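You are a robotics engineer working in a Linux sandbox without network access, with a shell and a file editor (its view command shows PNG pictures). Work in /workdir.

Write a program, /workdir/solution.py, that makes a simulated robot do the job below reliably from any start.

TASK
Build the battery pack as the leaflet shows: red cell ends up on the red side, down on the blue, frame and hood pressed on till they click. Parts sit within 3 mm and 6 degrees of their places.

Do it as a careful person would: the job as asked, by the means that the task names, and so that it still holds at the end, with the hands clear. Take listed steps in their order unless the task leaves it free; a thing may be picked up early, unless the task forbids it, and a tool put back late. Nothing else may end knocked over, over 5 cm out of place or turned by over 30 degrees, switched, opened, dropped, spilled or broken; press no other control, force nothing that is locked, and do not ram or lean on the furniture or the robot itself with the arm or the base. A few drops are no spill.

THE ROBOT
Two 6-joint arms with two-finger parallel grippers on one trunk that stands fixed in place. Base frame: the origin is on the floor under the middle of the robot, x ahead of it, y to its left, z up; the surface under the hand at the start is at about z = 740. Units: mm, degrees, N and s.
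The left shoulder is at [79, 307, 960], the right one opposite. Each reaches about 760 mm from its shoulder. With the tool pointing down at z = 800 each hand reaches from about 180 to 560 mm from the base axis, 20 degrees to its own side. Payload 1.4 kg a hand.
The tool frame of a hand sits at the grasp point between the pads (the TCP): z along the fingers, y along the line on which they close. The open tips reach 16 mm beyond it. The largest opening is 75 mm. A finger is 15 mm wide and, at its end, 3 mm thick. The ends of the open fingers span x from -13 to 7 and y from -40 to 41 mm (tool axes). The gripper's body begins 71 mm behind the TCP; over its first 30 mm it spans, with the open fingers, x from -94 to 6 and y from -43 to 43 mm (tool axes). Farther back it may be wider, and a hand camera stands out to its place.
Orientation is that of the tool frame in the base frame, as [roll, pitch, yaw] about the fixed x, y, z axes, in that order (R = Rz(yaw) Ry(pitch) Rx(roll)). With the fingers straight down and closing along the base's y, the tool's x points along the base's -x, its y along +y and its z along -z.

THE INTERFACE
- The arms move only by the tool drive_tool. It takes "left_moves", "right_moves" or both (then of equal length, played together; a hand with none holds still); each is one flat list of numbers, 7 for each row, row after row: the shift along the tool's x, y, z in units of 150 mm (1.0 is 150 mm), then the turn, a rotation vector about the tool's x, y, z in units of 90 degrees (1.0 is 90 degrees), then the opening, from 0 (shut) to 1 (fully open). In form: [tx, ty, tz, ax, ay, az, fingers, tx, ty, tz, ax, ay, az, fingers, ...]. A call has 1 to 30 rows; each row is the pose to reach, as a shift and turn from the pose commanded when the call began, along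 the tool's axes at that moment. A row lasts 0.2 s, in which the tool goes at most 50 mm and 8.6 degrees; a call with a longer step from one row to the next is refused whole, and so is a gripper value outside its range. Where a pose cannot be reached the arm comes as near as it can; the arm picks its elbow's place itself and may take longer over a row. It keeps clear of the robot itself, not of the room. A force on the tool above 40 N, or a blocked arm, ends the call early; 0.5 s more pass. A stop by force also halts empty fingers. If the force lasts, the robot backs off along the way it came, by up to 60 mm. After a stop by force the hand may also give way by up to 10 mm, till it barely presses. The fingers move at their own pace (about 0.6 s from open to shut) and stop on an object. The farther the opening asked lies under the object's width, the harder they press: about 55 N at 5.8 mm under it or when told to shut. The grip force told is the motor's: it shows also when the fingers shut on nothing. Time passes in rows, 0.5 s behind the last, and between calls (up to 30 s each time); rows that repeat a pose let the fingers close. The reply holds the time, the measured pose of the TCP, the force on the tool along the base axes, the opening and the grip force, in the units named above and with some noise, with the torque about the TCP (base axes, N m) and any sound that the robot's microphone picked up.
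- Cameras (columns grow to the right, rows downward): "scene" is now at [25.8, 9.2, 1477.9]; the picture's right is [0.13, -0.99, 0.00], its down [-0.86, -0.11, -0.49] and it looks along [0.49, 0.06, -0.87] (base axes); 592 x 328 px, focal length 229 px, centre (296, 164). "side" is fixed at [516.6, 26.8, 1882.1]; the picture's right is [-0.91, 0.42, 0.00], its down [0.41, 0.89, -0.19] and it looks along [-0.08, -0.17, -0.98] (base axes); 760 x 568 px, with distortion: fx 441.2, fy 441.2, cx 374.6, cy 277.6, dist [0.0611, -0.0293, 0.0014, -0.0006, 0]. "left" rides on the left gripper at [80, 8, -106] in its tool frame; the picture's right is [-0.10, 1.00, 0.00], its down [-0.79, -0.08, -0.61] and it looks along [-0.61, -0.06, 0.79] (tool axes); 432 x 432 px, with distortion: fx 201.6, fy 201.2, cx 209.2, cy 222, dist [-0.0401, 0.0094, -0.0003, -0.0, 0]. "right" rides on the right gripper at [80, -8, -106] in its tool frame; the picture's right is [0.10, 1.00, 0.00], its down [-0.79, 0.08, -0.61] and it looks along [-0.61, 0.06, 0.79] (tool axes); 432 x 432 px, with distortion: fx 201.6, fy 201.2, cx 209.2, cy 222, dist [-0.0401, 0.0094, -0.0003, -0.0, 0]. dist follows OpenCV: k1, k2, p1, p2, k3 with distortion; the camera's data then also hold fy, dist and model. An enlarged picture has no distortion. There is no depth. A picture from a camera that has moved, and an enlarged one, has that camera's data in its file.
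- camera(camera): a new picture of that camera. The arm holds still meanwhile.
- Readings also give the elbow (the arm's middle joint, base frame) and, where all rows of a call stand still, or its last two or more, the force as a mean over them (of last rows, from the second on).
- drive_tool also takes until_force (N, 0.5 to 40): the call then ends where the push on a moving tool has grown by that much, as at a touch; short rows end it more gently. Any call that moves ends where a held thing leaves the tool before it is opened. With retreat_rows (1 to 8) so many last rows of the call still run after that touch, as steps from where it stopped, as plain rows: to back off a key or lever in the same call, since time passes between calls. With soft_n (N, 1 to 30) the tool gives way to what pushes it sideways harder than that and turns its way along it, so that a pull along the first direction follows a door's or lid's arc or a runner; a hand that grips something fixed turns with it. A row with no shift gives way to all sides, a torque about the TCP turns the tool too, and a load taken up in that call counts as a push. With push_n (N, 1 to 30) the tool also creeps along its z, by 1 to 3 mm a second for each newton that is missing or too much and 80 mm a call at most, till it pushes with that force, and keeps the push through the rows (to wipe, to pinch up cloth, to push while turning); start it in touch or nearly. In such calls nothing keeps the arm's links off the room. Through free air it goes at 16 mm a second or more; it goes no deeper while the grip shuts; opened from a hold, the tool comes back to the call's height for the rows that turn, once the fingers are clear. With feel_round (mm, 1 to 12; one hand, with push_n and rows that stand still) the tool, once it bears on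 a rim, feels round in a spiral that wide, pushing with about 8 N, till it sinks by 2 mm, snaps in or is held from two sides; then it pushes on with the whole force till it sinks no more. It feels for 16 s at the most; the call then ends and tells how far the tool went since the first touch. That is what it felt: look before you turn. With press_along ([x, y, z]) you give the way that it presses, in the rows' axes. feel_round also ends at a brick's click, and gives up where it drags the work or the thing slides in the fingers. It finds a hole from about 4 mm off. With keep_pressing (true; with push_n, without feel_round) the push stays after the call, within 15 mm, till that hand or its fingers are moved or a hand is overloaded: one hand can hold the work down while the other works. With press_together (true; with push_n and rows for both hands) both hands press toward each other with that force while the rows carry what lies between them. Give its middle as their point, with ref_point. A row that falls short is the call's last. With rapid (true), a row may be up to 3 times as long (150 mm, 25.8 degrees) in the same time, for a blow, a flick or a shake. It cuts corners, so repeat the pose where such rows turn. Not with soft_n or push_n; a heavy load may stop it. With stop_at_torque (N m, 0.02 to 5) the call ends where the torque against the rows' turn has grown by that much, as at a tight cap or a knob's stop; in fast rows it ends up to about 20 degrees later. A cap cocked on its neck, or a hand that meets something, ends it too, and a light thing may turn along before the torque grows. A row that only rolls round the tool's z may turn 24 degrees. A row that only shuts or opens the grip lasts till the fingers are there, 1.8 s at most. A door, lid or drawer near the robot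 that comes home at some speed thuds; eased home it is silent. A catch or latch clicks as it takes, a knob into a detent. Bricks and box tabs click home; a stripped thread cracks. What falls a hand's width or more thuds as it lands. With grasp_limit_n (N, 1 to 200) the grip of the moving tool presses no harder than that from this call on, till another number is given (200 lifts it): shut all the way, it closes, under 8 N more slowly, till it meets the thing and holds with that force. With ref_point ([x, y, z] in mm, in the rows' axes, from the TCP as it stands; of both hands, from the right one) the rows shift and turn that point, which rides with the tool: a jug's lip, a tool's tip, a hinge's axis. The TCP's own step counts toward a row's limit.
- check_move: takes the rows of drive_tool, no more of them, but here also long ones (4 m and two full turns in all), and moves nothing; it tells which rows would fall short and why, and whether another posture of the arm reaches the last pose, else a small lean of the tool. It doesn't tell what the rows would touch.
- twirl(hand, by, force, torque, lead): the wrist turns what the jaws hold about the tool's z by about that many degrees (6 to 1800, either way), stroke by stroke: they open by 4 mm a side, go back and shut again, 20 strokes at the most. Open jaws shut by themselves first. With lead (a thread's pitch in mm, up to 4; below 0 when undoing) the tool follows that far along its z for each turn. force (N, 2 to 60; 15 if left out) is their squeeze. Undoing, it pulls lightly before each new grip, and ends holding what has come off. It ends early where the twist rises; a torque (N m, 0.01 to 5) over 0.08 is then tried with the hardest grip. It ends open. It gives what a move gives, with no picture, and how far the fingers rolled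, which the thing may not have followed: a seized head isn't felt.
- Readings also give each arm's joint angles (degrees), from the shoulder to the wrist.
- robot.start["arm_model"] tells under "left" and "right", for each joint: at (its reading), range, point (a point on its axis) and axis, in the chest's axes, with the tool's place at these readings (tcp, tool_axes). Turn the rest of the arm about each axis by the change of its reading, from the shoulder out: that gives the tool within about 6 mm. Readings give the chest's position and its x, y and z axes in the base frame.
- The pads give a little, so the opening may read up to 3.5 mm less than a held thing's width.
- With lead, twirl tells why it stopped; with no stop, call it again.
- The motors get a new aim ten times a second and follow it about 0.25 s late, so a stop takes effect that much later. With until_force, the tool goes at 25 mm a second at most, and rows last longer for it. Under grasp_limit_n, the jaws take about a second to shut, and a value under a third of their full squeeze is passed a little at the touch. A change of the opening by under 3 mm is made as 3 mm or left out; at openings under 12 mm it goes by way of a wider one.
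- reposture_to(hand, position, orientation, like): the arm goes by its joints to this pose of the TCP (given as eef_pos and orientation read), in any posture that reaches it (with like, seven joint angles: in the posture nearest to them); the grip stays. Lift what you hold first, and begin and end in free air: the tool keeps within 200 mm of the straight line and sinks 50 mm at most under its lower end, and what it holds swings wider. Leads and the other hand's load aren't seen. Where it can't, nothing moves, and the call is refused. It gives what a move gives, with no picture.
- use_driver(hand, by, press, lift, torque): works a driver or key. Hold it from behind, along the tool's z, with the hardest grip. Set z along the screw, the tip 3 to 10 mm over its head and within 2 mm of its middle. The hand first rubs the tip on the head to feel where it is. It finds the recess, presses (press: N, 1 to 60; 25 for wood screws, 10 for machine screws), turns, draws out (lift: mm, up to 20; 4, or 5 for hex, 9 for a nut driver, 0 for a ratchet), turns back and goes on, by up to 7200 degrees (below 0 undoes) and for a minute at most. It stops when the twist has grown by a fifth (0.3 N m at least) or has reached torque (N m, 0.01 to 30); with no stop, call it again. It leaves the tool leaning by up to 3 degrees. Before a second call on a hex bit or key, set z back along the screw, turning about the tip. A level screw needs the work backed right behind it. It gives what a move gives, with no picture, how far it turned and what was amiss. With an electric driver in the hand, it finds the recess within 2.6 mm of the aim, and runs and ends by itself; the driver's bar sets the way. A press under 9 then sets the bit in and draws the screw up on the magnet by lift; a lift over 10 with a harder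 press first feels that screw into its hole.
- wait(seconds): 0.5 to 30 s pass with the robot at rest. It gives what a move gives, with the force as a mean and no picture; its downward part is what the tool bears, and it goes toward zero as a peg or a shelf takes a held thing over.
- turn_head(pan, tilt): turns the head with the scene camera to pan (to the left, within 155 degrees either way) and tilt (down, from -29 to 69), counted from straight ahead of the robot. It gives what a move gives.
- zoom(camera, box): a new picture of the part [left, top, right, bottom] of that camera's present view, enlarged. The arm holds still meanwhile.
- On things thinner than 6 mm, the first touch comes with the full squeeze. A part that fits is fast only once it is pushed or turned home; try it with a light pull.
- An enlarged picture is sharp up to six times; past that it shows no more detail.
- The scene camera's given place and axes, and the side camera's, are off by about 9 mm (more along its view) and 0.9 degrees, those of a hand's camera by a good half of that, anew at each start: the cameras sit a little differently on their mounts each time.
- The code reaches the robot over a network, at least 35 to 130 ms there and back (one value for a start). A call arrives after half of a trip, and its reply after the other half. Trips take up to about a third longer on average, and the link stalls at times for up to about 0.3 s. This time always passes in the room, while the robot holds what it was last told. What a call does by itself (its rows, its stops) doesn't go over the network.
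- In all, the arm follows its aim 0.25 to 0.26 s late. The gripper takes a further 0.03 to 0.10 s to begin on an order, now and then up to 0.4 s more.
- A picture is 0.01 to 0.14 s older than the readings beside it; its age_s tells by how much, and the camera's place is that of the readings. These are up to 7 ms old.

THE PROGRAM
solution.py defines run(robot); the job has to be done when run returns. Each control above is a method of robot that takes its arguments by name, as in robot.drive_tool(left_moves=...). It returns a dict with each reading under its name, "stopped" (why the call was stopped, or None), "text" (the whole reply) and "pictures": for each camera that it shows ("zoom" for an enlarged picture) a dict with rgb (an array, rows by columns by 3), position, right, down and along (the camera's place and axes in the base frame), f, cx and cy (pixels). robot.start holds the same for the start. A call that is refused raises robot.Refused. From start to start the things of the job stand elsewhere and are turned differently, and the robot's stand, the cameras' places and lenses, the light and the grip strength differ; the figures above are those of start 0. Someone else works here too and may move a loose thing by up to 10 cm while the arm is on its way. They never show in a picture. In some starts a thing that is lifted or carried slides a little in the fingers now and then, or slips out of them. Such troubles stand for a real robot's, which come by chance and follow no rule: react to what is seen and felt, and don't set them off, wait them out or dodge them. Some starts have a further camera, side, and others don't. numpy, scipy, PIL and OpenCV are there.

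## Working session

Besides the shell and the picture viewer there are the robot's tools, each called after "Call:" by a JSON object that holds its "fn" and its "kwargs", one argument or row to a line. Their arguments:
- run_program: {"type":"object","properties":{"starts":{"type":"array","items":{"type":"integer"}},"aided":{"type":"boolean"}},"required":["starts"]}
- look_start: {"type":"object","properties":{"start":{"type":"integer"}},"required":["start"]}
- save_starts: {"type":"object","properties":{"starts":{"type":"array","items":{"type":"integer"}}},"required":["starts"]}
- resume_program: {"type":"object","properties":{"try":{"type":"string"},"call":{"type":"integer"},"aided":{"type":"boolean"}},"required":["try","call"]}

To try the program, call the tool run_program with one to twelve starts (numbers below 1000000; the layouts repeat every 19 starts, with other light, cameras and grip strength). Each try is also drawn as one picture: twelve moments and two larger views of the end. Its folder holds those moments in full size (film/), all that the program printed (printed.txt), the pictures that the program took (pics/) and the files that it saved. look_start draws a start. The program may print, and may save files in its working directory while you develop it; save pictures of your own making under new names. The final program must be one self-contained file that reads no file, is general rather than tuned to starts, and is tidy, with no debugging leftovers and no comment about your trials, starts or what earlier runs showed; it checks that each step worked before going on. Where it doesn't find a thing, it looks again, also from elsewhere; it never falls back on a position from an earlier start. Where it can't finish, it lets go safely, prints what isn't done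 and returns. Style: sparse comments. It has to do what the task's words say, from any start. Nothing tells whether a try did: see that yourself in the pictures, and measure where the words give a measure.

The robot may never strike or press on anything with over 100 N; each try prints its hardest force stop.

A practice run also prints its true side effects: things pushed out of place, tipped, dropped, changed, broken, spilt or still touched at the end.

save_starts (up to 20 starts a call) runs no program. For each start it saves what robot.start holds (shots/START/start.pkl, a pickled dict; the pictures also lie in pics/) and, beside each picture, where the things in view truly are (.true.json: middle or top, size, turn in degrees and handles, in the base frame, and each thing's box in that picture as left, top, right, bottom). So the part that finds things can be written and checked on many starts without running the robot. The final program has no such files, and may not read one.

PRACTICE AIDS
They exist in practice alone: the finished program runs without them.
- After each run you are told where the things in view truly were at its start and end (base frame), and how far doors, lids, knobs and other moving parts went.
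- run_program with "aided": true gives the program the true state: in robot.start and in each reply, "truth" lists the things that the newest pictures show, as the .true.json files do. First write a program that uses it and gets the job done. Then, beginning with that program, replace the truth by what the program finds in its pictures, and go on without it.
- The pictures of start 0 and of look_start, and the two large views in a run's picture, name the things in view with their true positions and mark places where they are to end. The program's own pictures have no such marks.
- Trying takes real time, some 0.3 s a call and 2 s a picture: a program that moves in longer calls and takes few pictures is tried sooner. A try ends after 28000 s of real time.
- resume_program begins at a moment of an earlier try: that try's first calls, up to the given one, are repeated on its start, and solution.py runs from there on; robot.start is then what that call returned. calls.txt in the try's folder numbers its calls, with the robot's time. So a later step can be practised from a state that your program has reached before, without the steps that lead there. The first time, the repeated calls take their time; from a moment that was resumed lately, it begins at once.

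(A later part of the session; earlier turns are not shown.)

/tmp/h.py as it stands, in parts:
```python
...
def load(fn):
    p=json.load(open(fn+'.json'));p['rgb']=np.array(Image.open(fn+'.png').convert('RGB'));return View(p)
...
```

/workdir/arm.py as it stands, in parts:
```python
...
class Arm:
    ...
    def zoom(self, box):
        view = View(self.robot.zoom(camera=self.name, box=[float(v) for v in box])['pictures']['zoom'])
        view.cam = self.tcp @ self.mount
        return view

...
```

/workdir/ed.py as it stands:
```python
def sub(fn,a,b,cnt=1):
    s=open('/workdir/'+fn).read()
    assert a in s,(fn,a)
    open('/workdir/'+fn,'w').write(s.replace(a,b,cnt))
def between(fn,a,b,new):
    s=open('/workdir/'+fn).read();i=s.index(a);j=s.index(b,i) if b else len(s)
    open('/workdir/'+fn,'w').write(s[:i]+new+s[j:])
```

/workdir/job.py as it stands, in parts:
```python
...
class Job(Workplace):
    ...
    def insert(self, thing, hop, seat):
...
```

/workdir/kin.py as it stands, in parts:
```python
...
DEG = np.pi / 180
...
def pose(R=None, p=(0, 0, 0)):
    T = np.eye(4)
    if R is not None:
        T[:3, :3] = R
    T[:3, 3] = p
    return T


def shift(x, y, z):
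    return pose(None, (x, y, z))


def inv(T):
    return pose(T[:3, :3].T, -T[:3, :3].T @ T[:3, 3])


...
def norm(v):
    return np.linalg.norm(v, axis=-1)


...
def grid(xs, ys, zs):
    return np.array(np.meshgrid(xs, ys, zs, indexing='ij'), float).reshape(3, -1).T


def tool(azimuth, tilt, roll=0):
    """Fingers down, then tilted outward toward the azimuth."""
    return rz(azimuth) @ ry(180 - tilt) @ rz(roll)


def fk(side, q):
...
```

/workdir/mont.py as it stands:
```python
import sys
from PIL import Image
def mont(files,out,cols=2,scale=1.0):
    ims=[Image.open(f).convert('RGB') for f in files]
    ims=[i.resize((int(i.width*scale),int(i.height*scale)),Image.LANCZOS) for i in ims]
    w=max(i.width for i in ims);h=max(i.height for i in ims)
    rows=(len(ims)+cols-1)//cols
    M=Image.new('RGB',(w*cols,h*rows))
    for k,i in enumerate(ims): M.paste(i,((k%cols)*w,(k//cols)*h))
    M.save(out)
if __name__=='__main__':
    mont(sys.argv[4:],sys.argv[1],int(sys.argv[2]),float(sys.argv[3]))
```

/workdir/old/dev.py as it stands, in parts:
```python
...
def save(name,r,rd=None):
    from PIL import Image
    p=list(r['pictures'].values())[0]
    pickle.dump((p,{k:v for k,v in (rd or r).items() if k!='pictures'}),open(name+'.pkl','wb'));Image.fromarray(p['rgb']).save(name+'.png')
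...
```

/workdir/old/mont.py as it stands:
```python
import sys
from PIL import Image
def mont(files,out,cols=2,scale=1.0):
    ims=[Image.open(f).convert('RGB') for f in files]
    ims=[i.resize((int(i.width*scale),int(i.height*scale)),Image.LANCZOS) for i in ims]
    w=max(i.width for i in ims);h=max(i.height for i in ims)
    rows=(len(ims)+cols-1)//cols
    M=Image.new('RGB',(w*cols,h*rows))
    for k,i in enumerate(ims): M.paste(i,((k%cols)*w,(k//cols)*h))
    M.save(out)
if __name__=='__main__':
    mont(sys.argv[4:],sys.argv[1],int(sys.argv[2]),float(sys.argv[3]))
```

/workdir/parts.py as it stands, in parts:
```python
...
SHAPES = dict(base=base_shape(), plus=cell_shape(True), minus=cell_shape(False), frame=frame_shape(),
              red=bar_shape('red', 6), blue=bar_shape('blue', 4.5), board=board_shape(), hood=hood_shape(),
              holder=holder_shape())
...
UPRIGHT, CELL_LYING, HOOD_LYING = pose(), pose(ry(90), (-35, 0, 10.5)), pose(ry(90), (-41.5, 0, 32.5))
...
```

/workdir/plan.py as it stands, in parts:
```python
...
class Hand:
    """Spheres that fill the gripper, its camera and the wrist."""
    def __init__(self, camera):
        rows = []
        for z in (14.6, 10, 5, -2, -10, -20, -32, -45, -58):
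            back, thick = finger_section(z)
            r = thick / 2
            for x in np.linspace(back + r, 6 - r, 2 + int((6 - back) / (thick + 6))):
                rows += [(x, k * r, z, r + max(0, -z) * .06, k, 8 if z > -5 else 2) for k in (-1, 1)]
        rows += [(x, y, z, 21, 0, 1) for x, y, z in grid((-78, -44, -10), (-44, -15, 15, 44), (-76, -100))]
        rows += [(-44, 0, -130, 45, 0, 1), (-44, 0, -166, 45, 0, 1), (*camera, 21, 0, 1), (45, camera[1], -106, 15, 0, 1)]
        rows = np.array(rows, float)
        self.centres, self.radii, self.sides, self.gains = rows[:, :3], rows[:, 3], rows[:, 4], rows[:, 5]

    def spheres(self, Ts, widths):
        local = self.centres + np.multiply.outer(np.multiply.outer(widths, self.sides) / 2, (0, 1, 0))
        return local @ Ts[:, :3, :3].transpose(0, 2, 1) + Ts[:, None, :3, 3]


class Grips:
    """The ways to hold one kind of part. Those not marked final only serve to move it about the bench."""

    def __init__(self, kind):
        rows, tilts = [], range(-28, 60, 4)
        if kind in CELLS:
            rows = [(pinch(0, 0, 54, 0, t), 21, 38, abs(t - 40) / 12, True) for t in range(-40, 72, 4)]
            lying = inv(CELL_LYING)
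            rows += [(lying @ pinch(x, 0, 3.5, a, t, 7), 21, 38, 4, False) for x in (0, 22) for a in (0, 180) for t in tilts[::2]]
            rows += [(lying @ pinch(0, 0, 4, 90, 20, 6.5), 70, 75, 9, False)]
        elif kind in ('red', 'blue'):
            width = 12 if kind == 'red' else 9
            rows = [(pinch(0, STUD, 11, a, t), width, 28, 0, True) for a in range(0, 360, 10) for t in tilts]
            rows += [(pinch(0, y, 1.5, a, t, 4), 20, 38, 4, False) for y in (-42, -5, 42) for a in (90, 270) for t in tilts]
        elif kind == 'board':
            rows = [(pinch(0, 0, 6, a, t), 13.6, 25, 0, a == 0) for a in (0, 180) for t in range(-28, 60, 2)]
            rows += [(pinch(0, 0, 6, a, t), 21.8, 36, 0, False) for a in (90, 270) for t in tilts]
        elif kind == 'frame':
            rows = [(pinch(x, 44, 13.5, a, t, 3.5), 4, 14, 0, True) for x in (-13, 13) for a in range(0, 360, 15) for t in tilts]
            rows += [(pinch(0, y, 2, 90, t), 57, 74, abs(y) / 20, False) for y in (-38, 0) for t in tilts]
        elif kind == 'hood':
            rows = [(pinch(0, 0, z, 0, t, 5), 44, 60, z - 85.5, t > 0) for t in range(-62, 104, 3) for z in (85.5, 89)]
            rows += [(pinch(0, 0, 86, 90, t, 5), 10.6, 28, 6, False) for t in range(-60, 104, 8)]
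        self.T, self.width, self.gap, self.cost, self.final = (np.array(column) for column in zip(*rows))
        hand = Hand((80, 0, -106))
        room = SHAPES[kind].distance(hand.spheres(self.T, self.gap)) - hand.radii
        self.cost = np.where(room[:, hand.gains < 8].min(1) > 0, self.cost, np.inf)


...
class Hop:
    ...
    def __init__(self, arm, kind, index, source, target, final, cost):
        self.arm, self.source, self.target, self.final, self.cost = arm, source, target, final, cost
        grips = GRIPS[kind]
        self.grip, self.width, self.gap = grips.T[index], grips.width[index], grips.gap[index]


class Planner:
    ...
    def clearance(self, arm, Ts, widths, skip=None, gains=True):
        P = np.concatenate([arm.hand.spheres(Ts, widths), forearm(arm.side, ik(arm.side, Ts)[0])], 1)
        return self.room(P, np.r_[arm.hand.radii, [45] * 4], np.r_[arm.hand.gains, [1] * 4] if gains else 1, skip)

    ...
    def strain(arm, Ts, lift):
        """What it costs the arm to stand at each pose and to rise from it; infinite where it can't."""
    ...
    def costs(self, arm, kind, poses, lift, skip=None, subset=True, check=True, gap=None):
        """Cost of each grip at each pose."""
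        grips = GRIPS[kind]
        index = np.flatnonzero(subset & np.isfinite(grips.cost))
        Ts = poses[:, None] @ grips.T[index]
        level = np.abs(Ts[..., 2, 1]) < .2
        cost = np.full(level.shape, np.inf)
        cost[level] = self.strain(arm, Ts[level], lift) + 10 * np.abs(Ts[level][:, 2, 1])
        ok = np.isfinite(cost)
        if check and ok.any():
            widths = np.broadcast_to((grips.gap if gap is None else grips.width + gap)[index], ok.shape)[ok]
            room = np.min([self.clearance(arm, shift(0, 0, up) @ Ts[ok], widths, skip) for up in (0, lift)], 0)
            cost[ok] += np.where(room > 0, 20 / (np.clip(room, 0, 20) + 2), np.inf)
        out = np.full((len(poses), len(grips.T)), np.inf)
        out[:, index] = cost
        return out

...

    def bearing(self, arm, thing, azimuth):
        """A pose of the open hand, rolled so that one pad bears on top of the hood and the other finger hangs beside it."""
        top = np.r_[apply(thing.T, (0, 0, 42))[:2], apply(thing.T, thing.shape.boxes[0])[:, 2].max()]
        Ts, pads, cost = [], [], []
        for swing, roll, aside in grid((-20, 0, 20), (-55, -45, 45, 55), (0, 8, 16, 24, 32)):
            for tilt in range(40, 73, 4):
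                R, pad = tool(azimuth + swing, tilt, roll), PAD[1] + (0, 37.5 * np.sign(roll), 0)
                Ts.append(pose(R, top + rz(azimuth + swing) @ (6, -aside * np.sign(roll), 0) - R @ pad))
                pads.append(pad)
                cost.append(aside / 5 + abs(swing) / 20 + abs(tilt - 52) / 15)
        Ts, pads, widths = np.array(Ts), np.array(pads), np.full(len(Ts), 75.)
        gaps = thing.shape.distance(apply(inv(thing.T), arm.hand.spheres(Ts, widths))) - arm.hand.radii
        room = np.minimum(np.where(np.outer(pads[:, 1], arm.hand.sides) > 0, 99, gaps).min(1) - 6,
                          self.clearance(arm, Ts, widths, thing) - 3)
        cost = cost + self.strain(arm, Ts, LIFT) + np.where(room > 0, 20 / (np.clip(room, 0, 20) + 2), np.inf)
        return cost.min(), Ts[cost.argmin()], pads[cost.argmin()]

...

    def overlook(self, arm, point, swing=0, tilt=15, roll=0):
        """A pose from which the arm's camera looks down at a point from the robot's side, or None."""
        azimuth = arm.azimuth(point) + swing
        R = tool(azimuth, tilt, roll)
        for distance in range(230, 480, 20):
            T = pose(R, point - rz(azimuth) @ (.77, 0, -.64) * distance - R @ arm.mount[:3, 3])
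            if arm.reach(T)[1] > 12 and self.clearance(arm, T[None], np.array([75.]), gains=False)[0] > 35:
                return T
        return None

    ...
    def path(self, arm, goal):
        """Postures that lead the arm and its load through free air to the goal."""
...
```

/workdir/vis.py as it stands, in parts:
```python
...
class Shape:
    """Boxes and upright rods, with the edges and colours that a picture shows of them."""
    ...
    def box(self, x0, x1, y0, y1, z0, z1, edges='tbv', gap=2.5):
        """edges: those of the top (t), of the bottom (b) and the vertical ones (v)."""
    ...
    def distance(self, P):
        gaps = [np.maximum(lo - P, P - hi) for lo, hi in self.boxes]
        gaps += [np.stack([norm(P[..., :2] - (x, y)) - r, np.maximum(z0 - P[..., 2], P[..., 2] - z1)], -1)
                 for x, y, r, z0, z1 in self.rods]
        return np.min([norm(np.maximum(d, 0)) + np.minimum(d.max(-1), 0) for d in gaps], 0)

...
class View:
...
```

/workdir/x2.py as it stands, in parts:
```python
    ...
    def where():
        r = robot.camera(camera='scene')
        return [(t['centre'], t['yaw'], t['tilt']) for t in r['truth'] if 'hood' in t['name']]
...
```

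View /tmp/m.png

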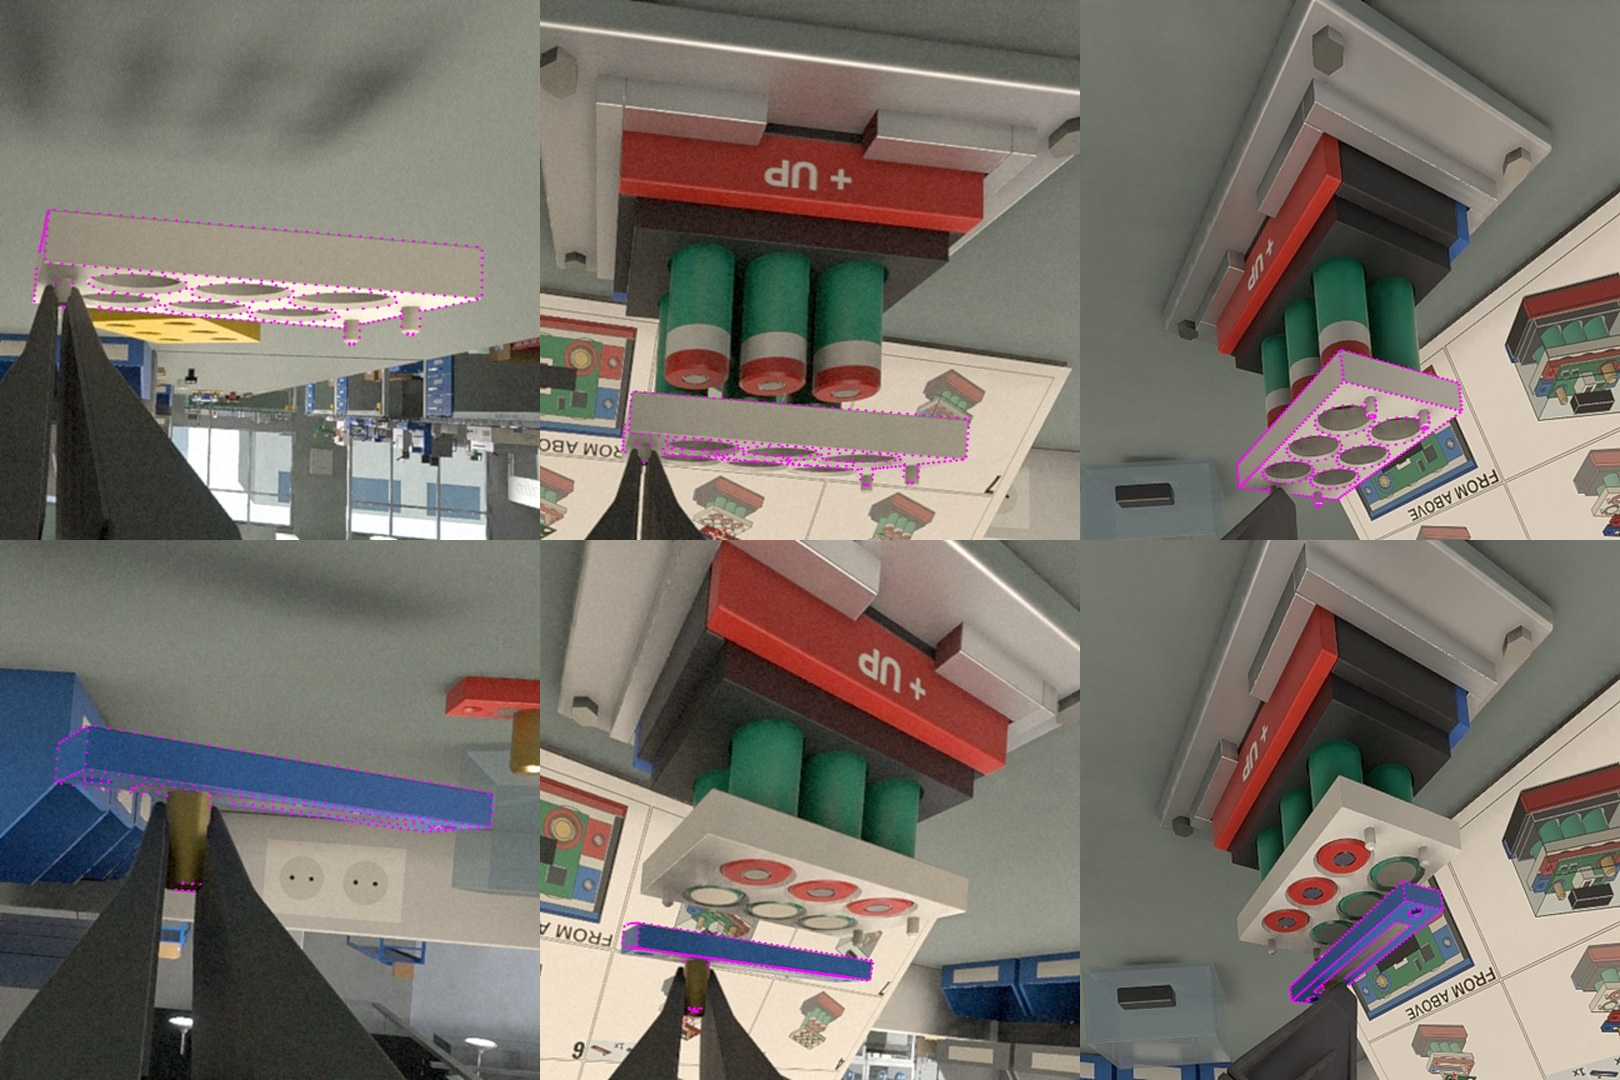

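```bash
cd /workdir; V="offset\|  mv \|LAG\| see .* q 0.[6789]" ./lg 025_start10 "INSERT frame" | head -70; tail -12 runs/025_start10/printed.txt
```

```text
INSERT frame q [13.52 61.15 51.76 22.68 -22.41 -20.64] [424.8]
WATCH [-189. 183.63 223.86 1. ] [-23.34 42.44 64.83 28.03 14.18 15.9 ]
 servo [1.93 -1.28 2.81] 0.44
 servo [-0.63 0.37 1.53] 0.38
 sunk -2.00
 push 1 moved [-3.33 0.33 -7.72] clicks 0
 inserted [0.4 1.3 -3.58 0.47 -0.15 -0.34] [0.9 0.1 0.3]
 seated 157 frame 0.72 [0.55 -0.08 1.08 -0.12 -0.08 -0.41]
PRESS frame right [24.21 60.62 61.29 3.05 12.62 8.69] [462.1]
 TEXT 465.30 right hand out of reach, approached as far as the arm can: row 11 (row 11: the arm would meet the other arm; short by 4.0 mm and 3.0 degrees)
 TEXT 467.40 right hand out of reach, approached as far as the arm can: row 6 (row 6: the arm would meet the other arm; short by 4.0 mm and 1.0 degrees)
 servo [2.68 3.53 -5.5 ] 4.36
 TEXT 468.90 right hand out of reach, approached as far as the arm can: row 3 (row 3: the arm would meet the other arm; short by 4.0 mm and 2.0 degrees)
 servo [7.27 1.49 -6.47] 7.52
 TEXT 471.20 right hand out of reach, approached as far as the arm can: row 7 (row 7: the arm would meet the other arm; short by 4.0 mm and 3.0 degrees)
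 servo [15.55 -3.07 4.51] 12.09
 servo [23.71 -6.59 7.11] 13.74
 push 2 moved [-10.24 -28.86 19.99] clicks 0
 TEXT 487.90 right hand out of reach, approached as far as the arm can: row 1 (row 1: the arm is stretched; short by 11.0 mm and 4.0 degrees)
 push 16 moved [-9.53 -24.19 -7.31] clicks 0
 push 24 moved [-28.14 -9.47 -44.82] clicks 0
 TEXT 493.70 stopped in row 4 (right hand): the force on the tool passed its limit at 40 N (the readings are from after the stop); the commanded pose is now the measured 
 TEXT 502.20 right hand out of reach, approached as far as the arm can: row 11 (row 11: the arm would meet the other arm; short by 4.0 mm and 2.0 degrees)
 seated 164 frame 0.74 [0.82 -0.16 1.11 -0.36 0.18 1.97]
PRESS frame right [24.21 60.57 61.38 3.01 12.64 8.7 ] [502.2]
 TEXT 515.30 right hand out of reach, approached as far as the arm can: row 1 (row 1: the arm would meet the other arm; short by 24.0 mm and 2.0 degrees)
 servo [26.77 3.54 -7.45] 11.94
 servo [30.03 4.51 -5.26] 12.75
 servo [31.16 4.82 -3.4 ] 13.10
 servo [30.07 6.48 -5.35] 12.99
 push 2 moved [-46.56 -51.35 23.65] clicks 0
 TEXT 537.50 right hand out of reach, approached as far as the arm can: row 2 (row 2: the arm can't take that pose from this posture; short by 16.0 mm and 6.0 degrees)
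 TEXT 538.40 right hand out of reach, approached as far as the arm can: row 1 (row 1: the arm can't take that pose from this posture; short by 25.0 mm and 6.0 degrees)
 push 26 moved [-15.11 -21.38 -2.71] clicks 0
 push 31 moved [-13.65 -7.74 -28.35] clicks 0
 push 35 moved [-17.08 -7.9 -23.65] clicks 0
 TEXT 555.10 right hand out of reach, approached as far as the arm can: row 11 (row 11: the arm would meet the other arm; short by 6.0 mm and 2.0 degrees)
 seated 171 frame 0.75 [0.38 -0.49 1.03 -0.28 0.11 0.59]
PRESS frame right [24.21 60.59 61.37 3. 12.61 8.68] [555.1]
 servo [41.1 9.56 24.05] 13.51
 servo [42.05 9.7 25.99] 13.63
 servo [43.45 10.62 27.1 ] 13.94
 servo [42.77 9.78 25.75] 13.92
 push 2 moved [-87. -68.86 -41.58] clicks 0
 push 26 moved [-59.57 -84.26 24.18] clicks 0
 TEXT 596.10 stopped in row 6 (right hand): the force on the tool passed its limit at 40 N (the readings are from after the stop); the commanded pose is now the measured 
 TEXT 613.80 right hand out of reach, approached as far as the arm can: row 5 (row 5: the arm would meet the other arm; short by 5.0 mm and 1.0 degrees)
 seated 178 frame 0.75 [0.57 -0.6 0.95 -0.24 0.11 0.78]
PRESS frame right [24.21 60.65 61.27 3.03 12.57 8.65] [613.8]
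 TEXT 618.80 right hand out of reach, approached as far as the arm can: row 1 (row 1: the arm would meet the other arm; short by 21.0 mm and 2.0 degrees)
 servo [37.64 11.34 13. ] 11.51
 TEXT 623.30 right hand out of reach, approached as far as the arm can: row 18 (row 18: the arm would meet the other arm; short by 3.0 mm and 1.0 degrees)
 servo [42.29 12.66 11.15] 12.90
 servo [39.68 11.31 7.36] 12.24
 servo [41.42 11.93 9.24] 12.78
 push 2 moved [-82.81 -69.13 -14.01] clicks 0
 push 26 moved [-55.34 -78.28 37.24] clicks 0
 TEXT 648.90 right hand out of reach, approached as far as the arm can: row 1 (row 1: joint 4 at its end (1 is at the shoulder); short by 8.0 mm and 3.0 degrees)
 TEXT 649.80 right hand out of reach, approached as far as the arm can: row 1 (row 1: joint 4 at its end (1 is at the shoulder); short by 16.0 mm and 1.0 degrees)
 push 31 moved [-4.76 -11.52 -0.32] clicks 0
 push 35 moved [-15.84 -12.09 -17.99] clicks 0
 TEXT 668.70 right hand out of reach, approached as far as the arm can: row 10 (row 10: the arm would meet the other arm; short by 5.0 mm and 1.0 degrees)
TROUBLE the frame does not sit in its place [668.7]
 TEXT 686.10 right hand out of reach, approached as far as the arm can: row 14 (row 14: the arm can't take that pose from this posture; short by 10.0 mm and 1.0 degrees)
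survey [('holder', [470, 213], 0), ('board', [559, -305], 0), ('red', [553, -482], 0), ('blue', [498, -403], 0), ('hood', [711, -250], 90)]
  File "solution.py", line 1152, in follow
    self.drive(aims + aims[-1:], opening)
    ~~~~~~~~~~^^^^^^^^^^^^^^^^^^^^^^^^^^^
  File "solution.py", line 1125, in drive
    self.note(self.robot.drive_tool(**{self.name + '_moves': np.concatenate(moves).tolist()}))
              ~~~~~~~~~~~~~~~~~~~~~^^^^^^^^^^^^^^^^^^^^^^^^^^^^^^^^^^^^^^^^^^^^^^^^^^^^^^^^^^
    return self._answer()
           ~~~~~~~~~~~~^^
Refused: row 6 steps farther than a row can; nothing moved
```

```bash
cd /workdir; grep -h -A1 "^PRESS\|push [0-9][0-9]\|heard\|stopped" runs/025_start{5,6,7,11,12,13,14}/log.txt runs/022_start[234]/log.txt | grep "^PRESS\|push [0-9][0-9]\|heard\|stopped" | sed 's/  */ /g;s/\[ /[/g;s/; the comm.*//' | cut -c1-110
```

```text
PRESS frame left [-22.28 59.72 58.79 12.32 -10.58 -9.01] [409.3]
 push 16 moved [0.65 0.02 -0.06] clicks 0
 TEXT 427.40 heard: snap
 TEXT 427.40 stopped in row 12 (left hand): the arm was blocked
 TEXT 848.90 stopped in row 1 (right hand): the force on the tool passed its limit at 40 N (the readings are f
TROUBLE the right arm was stopped: stopped in row 1 (right hand): the force on the tool passed its limit at 40
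 TEXT 903.50 stopped in row 1 (right hand): the force on the tool passed its limit at 40 N (the readings are f
TROUBLE the right arm was stopped: stopped in row 1 (right hand): the force on the tool passed its limit at 40
 TEXT 1019.40 stopped in row 1 (right hand): the force on the tool passed its limit at 40 N (the readings are 
TROUBLE the right arm was stopped: stopped in row 1 (right hand): the force on the tool passed its limit at 40
PRESS hood left [-22.77 55.16 62.41 9.25 -11.25 -8.31] [1479.0]
 push 16 moved [3.05 4.79 -0.19] clicks 1
 TEXT 1512.80 heard: snap
 TEXT 1512.80 stopped in row 12 (left hand): the arm was blocked (hand on something outside)
PRESS frame left [-24.33 55.33 63.37 18.41 -10.95 -11.55] [622.3]
 push 16 moved [1.14 0.92 0.03] clicks 0
 TEXT 654.60 heard: snap
 push 24 moved [1.14 -2.42 -0.88] clicks 1
 TEXT 148.30 stopped in row 10 (left hand): the held thing left the tool
TROUBLE the left arm was stopped: stopped in row 10 (left hand): the held thing left the tool
PRESS frame right [27.61 57.79 59.88 17.63 12.25 12.11] [493.6]
 push 16 moved [4.54 -0.13 -1.02] clicks 0
 TEXT 513.30 stopped in row 11 (right hand): the arm was blocked (hand on something outside)
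PRESS frame right [27.57 57.7 59.93 17.64 12.15 12. ] [516.3]
 TEXT 542.10 heard: snap
 TEXT 542.10 stopped in row 11 (right hand): the arm was blocked (hand on something outside)
PRESS hood right [27.83 54.09 60.18 19.02 12.62 11.63] [925.0]
 push 16 moved [1.54 -0.19 0.94] clicks 1
 TEXT 946.60 heard: snap
 TEXT 946.60 stopped in row 10 (right hand): the arm was blocked (hand on something outside)
PRESS frame right [23.31 56.16 63.12 15.25 7.92 7.72] [444.3]
 push 16 moved [4.7 0.38 0.02] clicks 0
 TEXT 461.90 heard: snap
 TEXT 461.90 stopped in row 11 (right hand): the arm was blocked (hand on something outside)
PRESS frame right [28.72 54.23 61.32 29.79 10.41 14.64] [447.8]
 push 16 moved [0.3 -0.22 -0.41] clicks 0
 TEXT 469.10 heard: snap
 push 24 moved [-0.22 0.01 -1.3 ] clicks 1
PRESS hood right [29.29 49.02 65.03 27.43 11.75 14.35] [873.0]
 push 16 moved [0.55 -0.39 0.14] clicks 1
 TEXT 898.10 heard: snap
 push 24 moved [0.07 0.51 -1.22] clicks 2
PRESS frame right [17.02 54.71 61.42 26.03 3.83 4.91] [382.7]
 push 16 moved [2.38 0.75 -0.12] clicks 0
 TEXT 401.10 heard: snap
 push 24 moved [-0.02 -1.42 -0.98] clicks 1
PRESS hood right [16.84 50.72 62.17 27.26 3.78 4.51] [693.2]
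 push 16 moved [0.44 1.84 -0.19] clicks 1
 TEXT 715.20 heard: snap
 push 24 moved [0.84 -1.81 -1.2 ] clicks 2
PRESS frame left [-4.02 52.44 63.3 32.31 -1.9 -3.04] [397.9]
 push 16 moved [0.33 0. -0.3 ] clicks 0
 TEXT 417.00 heard: snap
 push 24 moved [-0.03 -0. -1. ] clicks 1
PRESS frame right [21.71 51.03 64.92 34.71 6.53 11.43] [451.2]
 push 15 moved [-0.33 0.26 0.02] clicks 0
 TEXT 470.30 heard: snap
 push 23 moved [0.01 -0.16 -1.24] clicks 1
PRESS hood right [21.53 48.14 62.49 40.08 6.81 11.95] [795.6]
 push 15 moved [1.36 -2. -0.36] clicks 1
 TEXT 817.60 heard: snap
 push 23 moved [-0.65 -0.69 -0.9 ] clicks 2
PRESS frame right [12.22 53.28 62.41 30.47 3.62 5.38] [405.6]
 push 15 moved [0.86 -0.99 -0.07] clicks 0
 push 23 moved [1. 1.73 0.28] clicks 0
 TEXT 430.50 heard: snap
 TEXT 430.50 stopped in row 10 (right hand): the arm was blocked (hand on something outside)
TROUBLE the right arm was stopped: stopped in row 10 (right hand): the arm was blocked (hand on something outs
PRESS hood right [12.01 49.09 63.19 31.89 3.71 5.12] [747.1]
 push 15 moved [-1.3 -0.7 -1.69] clicks 1
 push 23 moved [0.39 -0.57 -0.22] clicks 1
 TEXT 776.60 heard: snap
 push 28 moved [-1.02 0.74 -0.47] clicks 2
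PRESS frame left [-26.29 56.29 62.67 16.09 -11. -10.82] [404.4]
 push 15 moved [3.16 0.37 0.01] clicks 0
 TEXT 424.20 heard: snap
 push 23 moved [3.24 -0.41 -1.14] clicks 1
```

```bash
cd /workdir; grep -c "out of reach" runs/02*/log.txt; grep -h "TEXT" runs/02[0-5]*/log.txt | grep -v "out of reach\|heard: snap\|stopped in" | cut -c1-200 | sed 's/TEXT [0-9.]*//' | sort | uniq -c | head; python3 - <<'E'
from plan import *
np.set_printoptions(precision=0,suppress=True)
h=Hand((80,0,-106))
def d(ql,qr):
    A=fk(1,np.array(ql));B=fk(-1,np.array(qr))
    a=h.spheres(A[None],np.array([75.]))[0];b=h.spheres(B[None],np.array([23.]))[0]
    D=norm(a[:,None]-b[None])-h.radii[:,None]-h.radii[None];i,j=np.unravel_index(D.argmin(),D.shape)
    print(D.min(),h.centres[i],h.centres[j],A[:3,3],B[:3,3])
d([-23.34,42.44,64.83,28.03,14.18,15.9],[24.21,55.62,61.29,3.05,12.62,8.69])
d([-23.34,42.44,64.83,28.03,14.18,15.9],[13.52,61.15,51.76,22.68,-22.41,-20.64])
d([-17.78,43.19,58.77,35.87,26.31,28.57],[25.42,61.66,59.38,3.89,12.42,8.54])
d([-17.78,43.19,58.77,35.87,26.31,28.57],[23.02,61.86,49.58,23.87,17.07,15.99])
E
```

```text
runs/020_start0/log.txt:0
runs/021_start0/log.txt:0
runs/022_start1/log.txt:0
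runs/022_start2/log.txt:0
runs/022_start3/log.txt:0
runs/022_start4/log.txt:0
runs/023_start4/log.txt:0
runs/024_start4/log.txt:0
runs/025_start1/log.txt:0
runs/025_start10/log.txt:17
runs/025_start11/log.txt:0
runs/025_start12/log.txt:0
runs/025_start13/log.txt:0
runs/025_start14/log.txt:0
runs/025_start4/log.txt:0
runs/025_start5/log.txt:0
runs/025_start6/log.txt:0
runs/025_start7/log.txt:0
runs/025_start8/log.txt:0
runs/025_start9/log.txt:0
      1    heard: thud
13.744245815008433 [-19.  -3.  -2.] [ -10.   44. -100.] [588.  41. 940.] [681. -53. 895.]
78.63783287660651 [-25.  -4. -10.] [-78.  44. -76.] [588.  41. 940.] [ 665. -104.  852.]
40.00262641773031 [-5. -2. 15.] [ -44.   44. -100.] [596.  71. 962.] [672. -42. 839.]
62.411823546569906 [-5. -2. 15.] [ -10.   44. -100.] [596.  71. 962.] [663. -84. 853.]
```

```bash
cd /workdir; ls runs/004*/ runs/004*/pics | head -60; python3 - <<'E'
import json,glob
for f in sorted(glob.glob('/workdir/runs/004*/pics/*zoom.json')):
    d=json.load(open(f));print(f[-13:],{k:d[k] for k in d if k in('position','f','camera','focal_px')})
E
```

```text
runs/004_start0/:
calls.txt
film
film.png
g_front_z.pkl
g_front_z.png
g_front_z2.pkl
g_front_z2.png
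g_side.pkl
g_side.png
g_side_z.pkl
g_side_z.png
g_side_z2.pkl
g_side_z2.png
g_side_z3.pkl
g_side_z3.png
log.txt
pics
printed.txt
r_22.pkl
r_22.png
r_open.pkl
r_open.png
r_shut.pkl
r_shut.png
r_shut_z.pkl
r_shut_z.png
solution.py

runs/004_start0/pics:
000_left.json
000_left.png
000_right.json
000_right.png
000_scene.json
000_scene.png
000_side.json
000_side.png
004_left.json
004_left.png
005_zoom.json
005_zoom.png
006_zoom.json
006_zoom.png
007_right.json
007_right.png
009_right.json
009_right.png
010_zoom.json
010_zoom.png
011_zoom.json
011_zoom.png
014_zoom.json
014_zoom.png
015_zoom.json
015_zoom.png
016_right.json
016_right.png
005_zoom.json {'position': [404.8, 316.0, 963.2], 'f': 683.8}
006_zoom.json {'position': [404.8, 316.0, 963.2], 'f': 1613.0}
010_zoom.json {'position': [346.7, -110.7, 939.5], 'f': 596.7}
011_zoom.json {'position': [405.0, 315.9, 963.3], 'f': 1613.0}
014_zoom.json {'position': [405.2, 315.8, 963.4], 'f': 680.6}
015_zoom.json {'position': [405.2, 315.8, 963.4], 'f': 1623.4}
```

```bash
cd /workdir; cat > /tmp/g.py <<'E'
import sys;sys.path.insert(0,'/workdir')
import pickle,cv2
from plan import *
from PIL import Image
ims=[]
for n in ('g_side_z','g_front_z'):
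    d=pickle.load(open('runs/004_start0/%s.pkl'%n,'rb'))
    pic,r=(d if isinstance(d,tuple) else (d,None))
    print(type(d),[k for k in (r or {})][:8])
    ims.append(pic['rgb'])
    if r:
        T=pose(Rotation.from_euler('xyz',r['right_orientation'],degrees=True).as_matrix(),r['right_eef_pos']);v=View(pic)
        print(inv(T)@v.cam[:,3],pic['f'],pic['rgb'].shape)
Image.fromarray(np.hstack(ims)).resize((1400,700)).save('/tmp/m.png')
E
python3 /tmp/g.py
```

```text
<class 'tuple'> ['stopped', 'text', '3.39 times; it has an f, cx and cy of its own']Traceback (most recent call last):
  File "/tmp/g.py", line 12, in <module>
    T=pose(Rotation.from_euler('xyz',r['right_orientation'],degrees=True).as_matrix(),r['right_eef_pos']);v=View(pic)
                                     ~^^^^^^^^^^^^^^^^^^^^^
KeyError: 'right_orientation'
```

View /tmp/m.png

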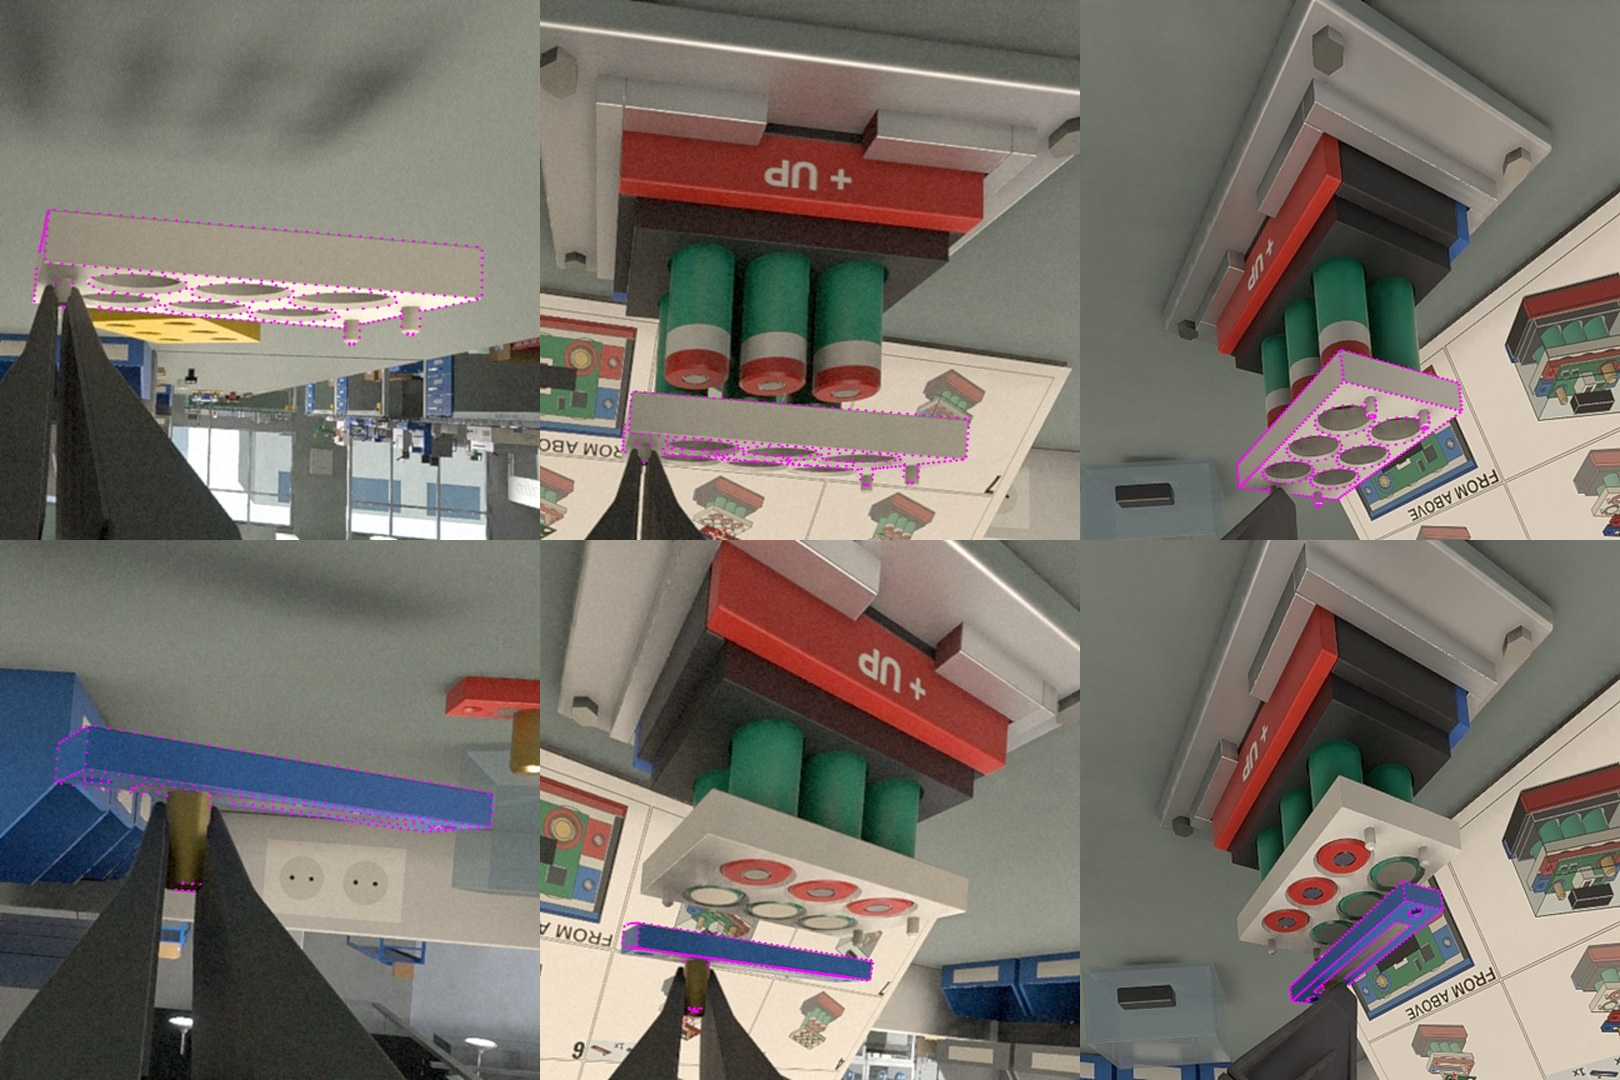

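```bash
cd /workdir; python3 mont.py /tmp/m2.png 2 1 runs/004_start0/g_side_z.png runs/004_start0/g_front_z.png
```

```text
(no output)
```

View /tmp/m2.png

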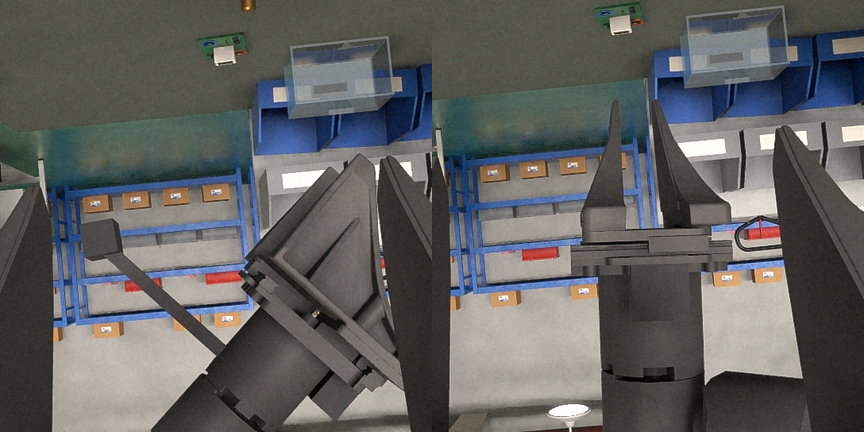

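```bash
cd /workdir
mkdir -p old/v025; cp kin.py vis.py parts.py survey.py plan.py arm.py eyes.py job.py old/v025/; cat ed.py build.py
python3 - <<'E'
from ed import *
sub('plan.py','''        rows += [(x, y, z, 21, 0, 1) for x, y, z in grid((-78, -44, -10), (-44, -15, 15, 44), (-76, -100))]
        rows += [(-44, 0, -130, 45, 0, 1), (-44, 0, -166, 45, 0, 1), (*camera, 21, 0, 1), (45, camera[1], -106, 15, 0, 1)]''',
'''        rows += [(x, y, z, 21, 0, 1) for x, y, z in grid((-78, -44, -10), (-28, 0, 28), (-76, -96))]
        rows += [(-44, 0, -130, 40, 0, 1), (-44, 0, -166, 45, 0, 1), (*camera, 18, 0, 1), (45, camera[1], -106, 12, 0, 1)]''')
sub('plan.py','''        self.T, self.width, self.gap, self.cost, self.final = (np.array(column) for column in zip(*rows))
        hand = Hand((80, 0, -106))
        room = SHAPES[kind].distance(hand.spheres(self.T, self.gap)) - hand.radii
        self.cost = np.where(room[:, hand.gains < 8].min(1) > 0, self.cost, np.inf)
''','''            rows += tows()
        self.T, self.width, self.gap, self.cost, self.final = (np.array(column) for column in zip(*rows))
        self.tow = (np.abs(self.T[:, 0, 1]) > .9) & (np.abs(self.T[:, 0, 2]) > .05) & (kind == 'hood')
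        self.entry = np.where(self.tow[:, None], -32 * self.T[:, :3, 2], (0, 0, 7 * (kind == 'hood')))
        hand = Hand((80, 0, -106))
        P = hand.spheres(self.T, self.gap)
        room = np.where(self.tow[:, None], hood_walls().distance(P) - 4, SHAPES[kind].distance(P) + 9 * (hand.gains == 8))
        self.cost = np.where((room - hand.radii).min(1) > 0, self.cost, np.inf)
''')
sub('plan.py','''class Grips:
''','''def hood_walls():
    s = Shape()
    for k in (-1, 1):
        s.box(-32.5, 32.5, 51.5 * k, 54 * k, 0, 83, '')
    s.box(-32.5, 32.5, -54, 54, 80.5, 83, '')
    return s


def tows():
    """Grips of a nearly level hand on a lying hood, one finger over the other: on its upper wall or on its handle."""
    rows = []
    for roll, a, _ in grid((-90, 90), range(-90, 91, 10), 0):
        spots = [((-30, y, 63.7), a, 80, 2.5, 26, 3) for y in (-25, 0, 25) if abs(a) < 75]
        spots += [((55, 15 * np.sin(a * DEG), 32.5), a + 180, 70, 10.6, 34, 6)]
        for spot, azimuth, tilt, width, gap, cost in spots:
            R = tool(azimuth, tilt, roll)
            rows.append((inv(HOOD_LYING) @ pose(R, spot - R @ (-2, 0, 10)), width, gap, cost, False))
    return rows


class Grips:
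''')
sub('plan.py','''        self.grip, self.width, self.gap = grips.T[index], grips.width[index], grips.gap[index]
''','''        self.grip, self.width, self.gap = grips.T[index], grips.width[index], grips.gap[index]
        self.entry, self.tow = grips.entry[index], grips.tow[index]
''')
between('plan.py','''        Ts = poses[:, None] @ grips.T[index]
''','''        out = np.full((len(poses), len(grips.T)), np.inf)''','''        Ts, tow = poses[:, None] @ grips.T[index], grips.tow[index]
        slant = np.where(tow, 1 + poses[:, None, 2, 0], np.abs(Ts[..., 2, 1]))
        level, cost = slant < .2, np.full(slant.shape, np.inf)
        stops = [Ts]
        if kind == 'hood':
            stops.append(Ts.copy())
            stops[1][..., :3, 3] += grips.entry[index] @ poses[:, :3, :3].transpose(0, 2, 1)
        cost[level] = np.max([self.strain(arm, stop[level], lift) for stop in stops], 0) + 10 * slant[level]
        ok = np.isfinite(cost)
        if check and ok.any():
            widths = np.broadcast_to((grips.gap if gap is None else grips.width + gap)[index], ok.shape)[ok]
            room = np.min([self.clearance(arm, shift(0, 0, up) @ stop[ok], widths, skip) for up in (0, lift) for stop in stops], 0)
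            cost[ok] += np.where(room > 0, 20 / (np.clip(room, 0, 20) + 2), np.inf)
''')
between('plan.py','''    def bearing(self''','''    def overlook(self''','')
E
sed -n 1,12p ed.py; grep -n "def overlook" -B3 plan.py | head; grep -n "out = np.full" -B3 plan.py
```

```text
def sub(fn,a,b,cnt=1):
    s=open('/workdir/'+fn).read()
    assert a in s,(fn,a)
    open('/workdir/'+fn,'w').write(s.replace(a,b,cnt))
def between(fn,a,b,new):
    s=open('/workdir/'+fn).read();i=s.index(a);j=s.index(b,i) if b else len(s)
    open('/workdir/'+fn,'w').write(s[:i]+new+s[j:])
import sys,re
final=len(sys.argv)>1 and sys.argv[1]=='final'
out=[]
for m in 'kin vis parts survey plan arm eyes job'.split():
    lines=open(f'/workdir/{m}.py').read().split('\n')
    lines=[l for l in lines if not re.match(r'from \w+ import \*  #dev',l) and not (final and l.endswith('#dev'))]
    out.append('\n'.join(lines).strip('\n'))
    if m=='kin' and not final: out.append("import sys,glob;sys.path.insert(0,'/workdir')\nfrom trace_ import *\nSTOP=SKIP=FROM=0\n"+';'.join(sys.argv[2:]))
open('/workdir/solution.py','w').write('\n\n\n'.join(out)+'\n')
def sub(fn,a,b,cnt=1):
    s=open('/workdir/'+fn).read()
    assert a in s,(fn,a)
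    open('/workdir/'+fn,'w').write(s.replace(a,b,cnt))
def between(fn,a,b,new):
    s=open('/workdir/'+fn).read();i=s.index(a);j=s.index(b,i) if b else len(s)
    open('/workdir/'+fn,'w').write(s[:i]+new+s[j:])
278-            best = min(best, (cost.min() + norm(arm.tcp[:3, 3] - spot) / 100, arm, Ts[cost.argmin()]), key=lambda c: c[0])
279-        return best
280-
281:    def overlook(self, arm, point, swing=0, tilt=15, roll=0):
155-            widths = np.broadcast_to((grips.gap if gap is None else grips.width + gap)[index], ok.shape)[ok]
156-            room = np.min([self.clearance(arm, shift(0, 0, up) @ stop[ok], widths, skip) for up in (0, lift) for stop in stops], 0)
157-            cost[ok] += np.where(room > 0, 20 / (np.clip(room, 0, 20) + 2), np.inf)
158:        out = np.full((len(poses), len(grips.T)), np.inf)
```

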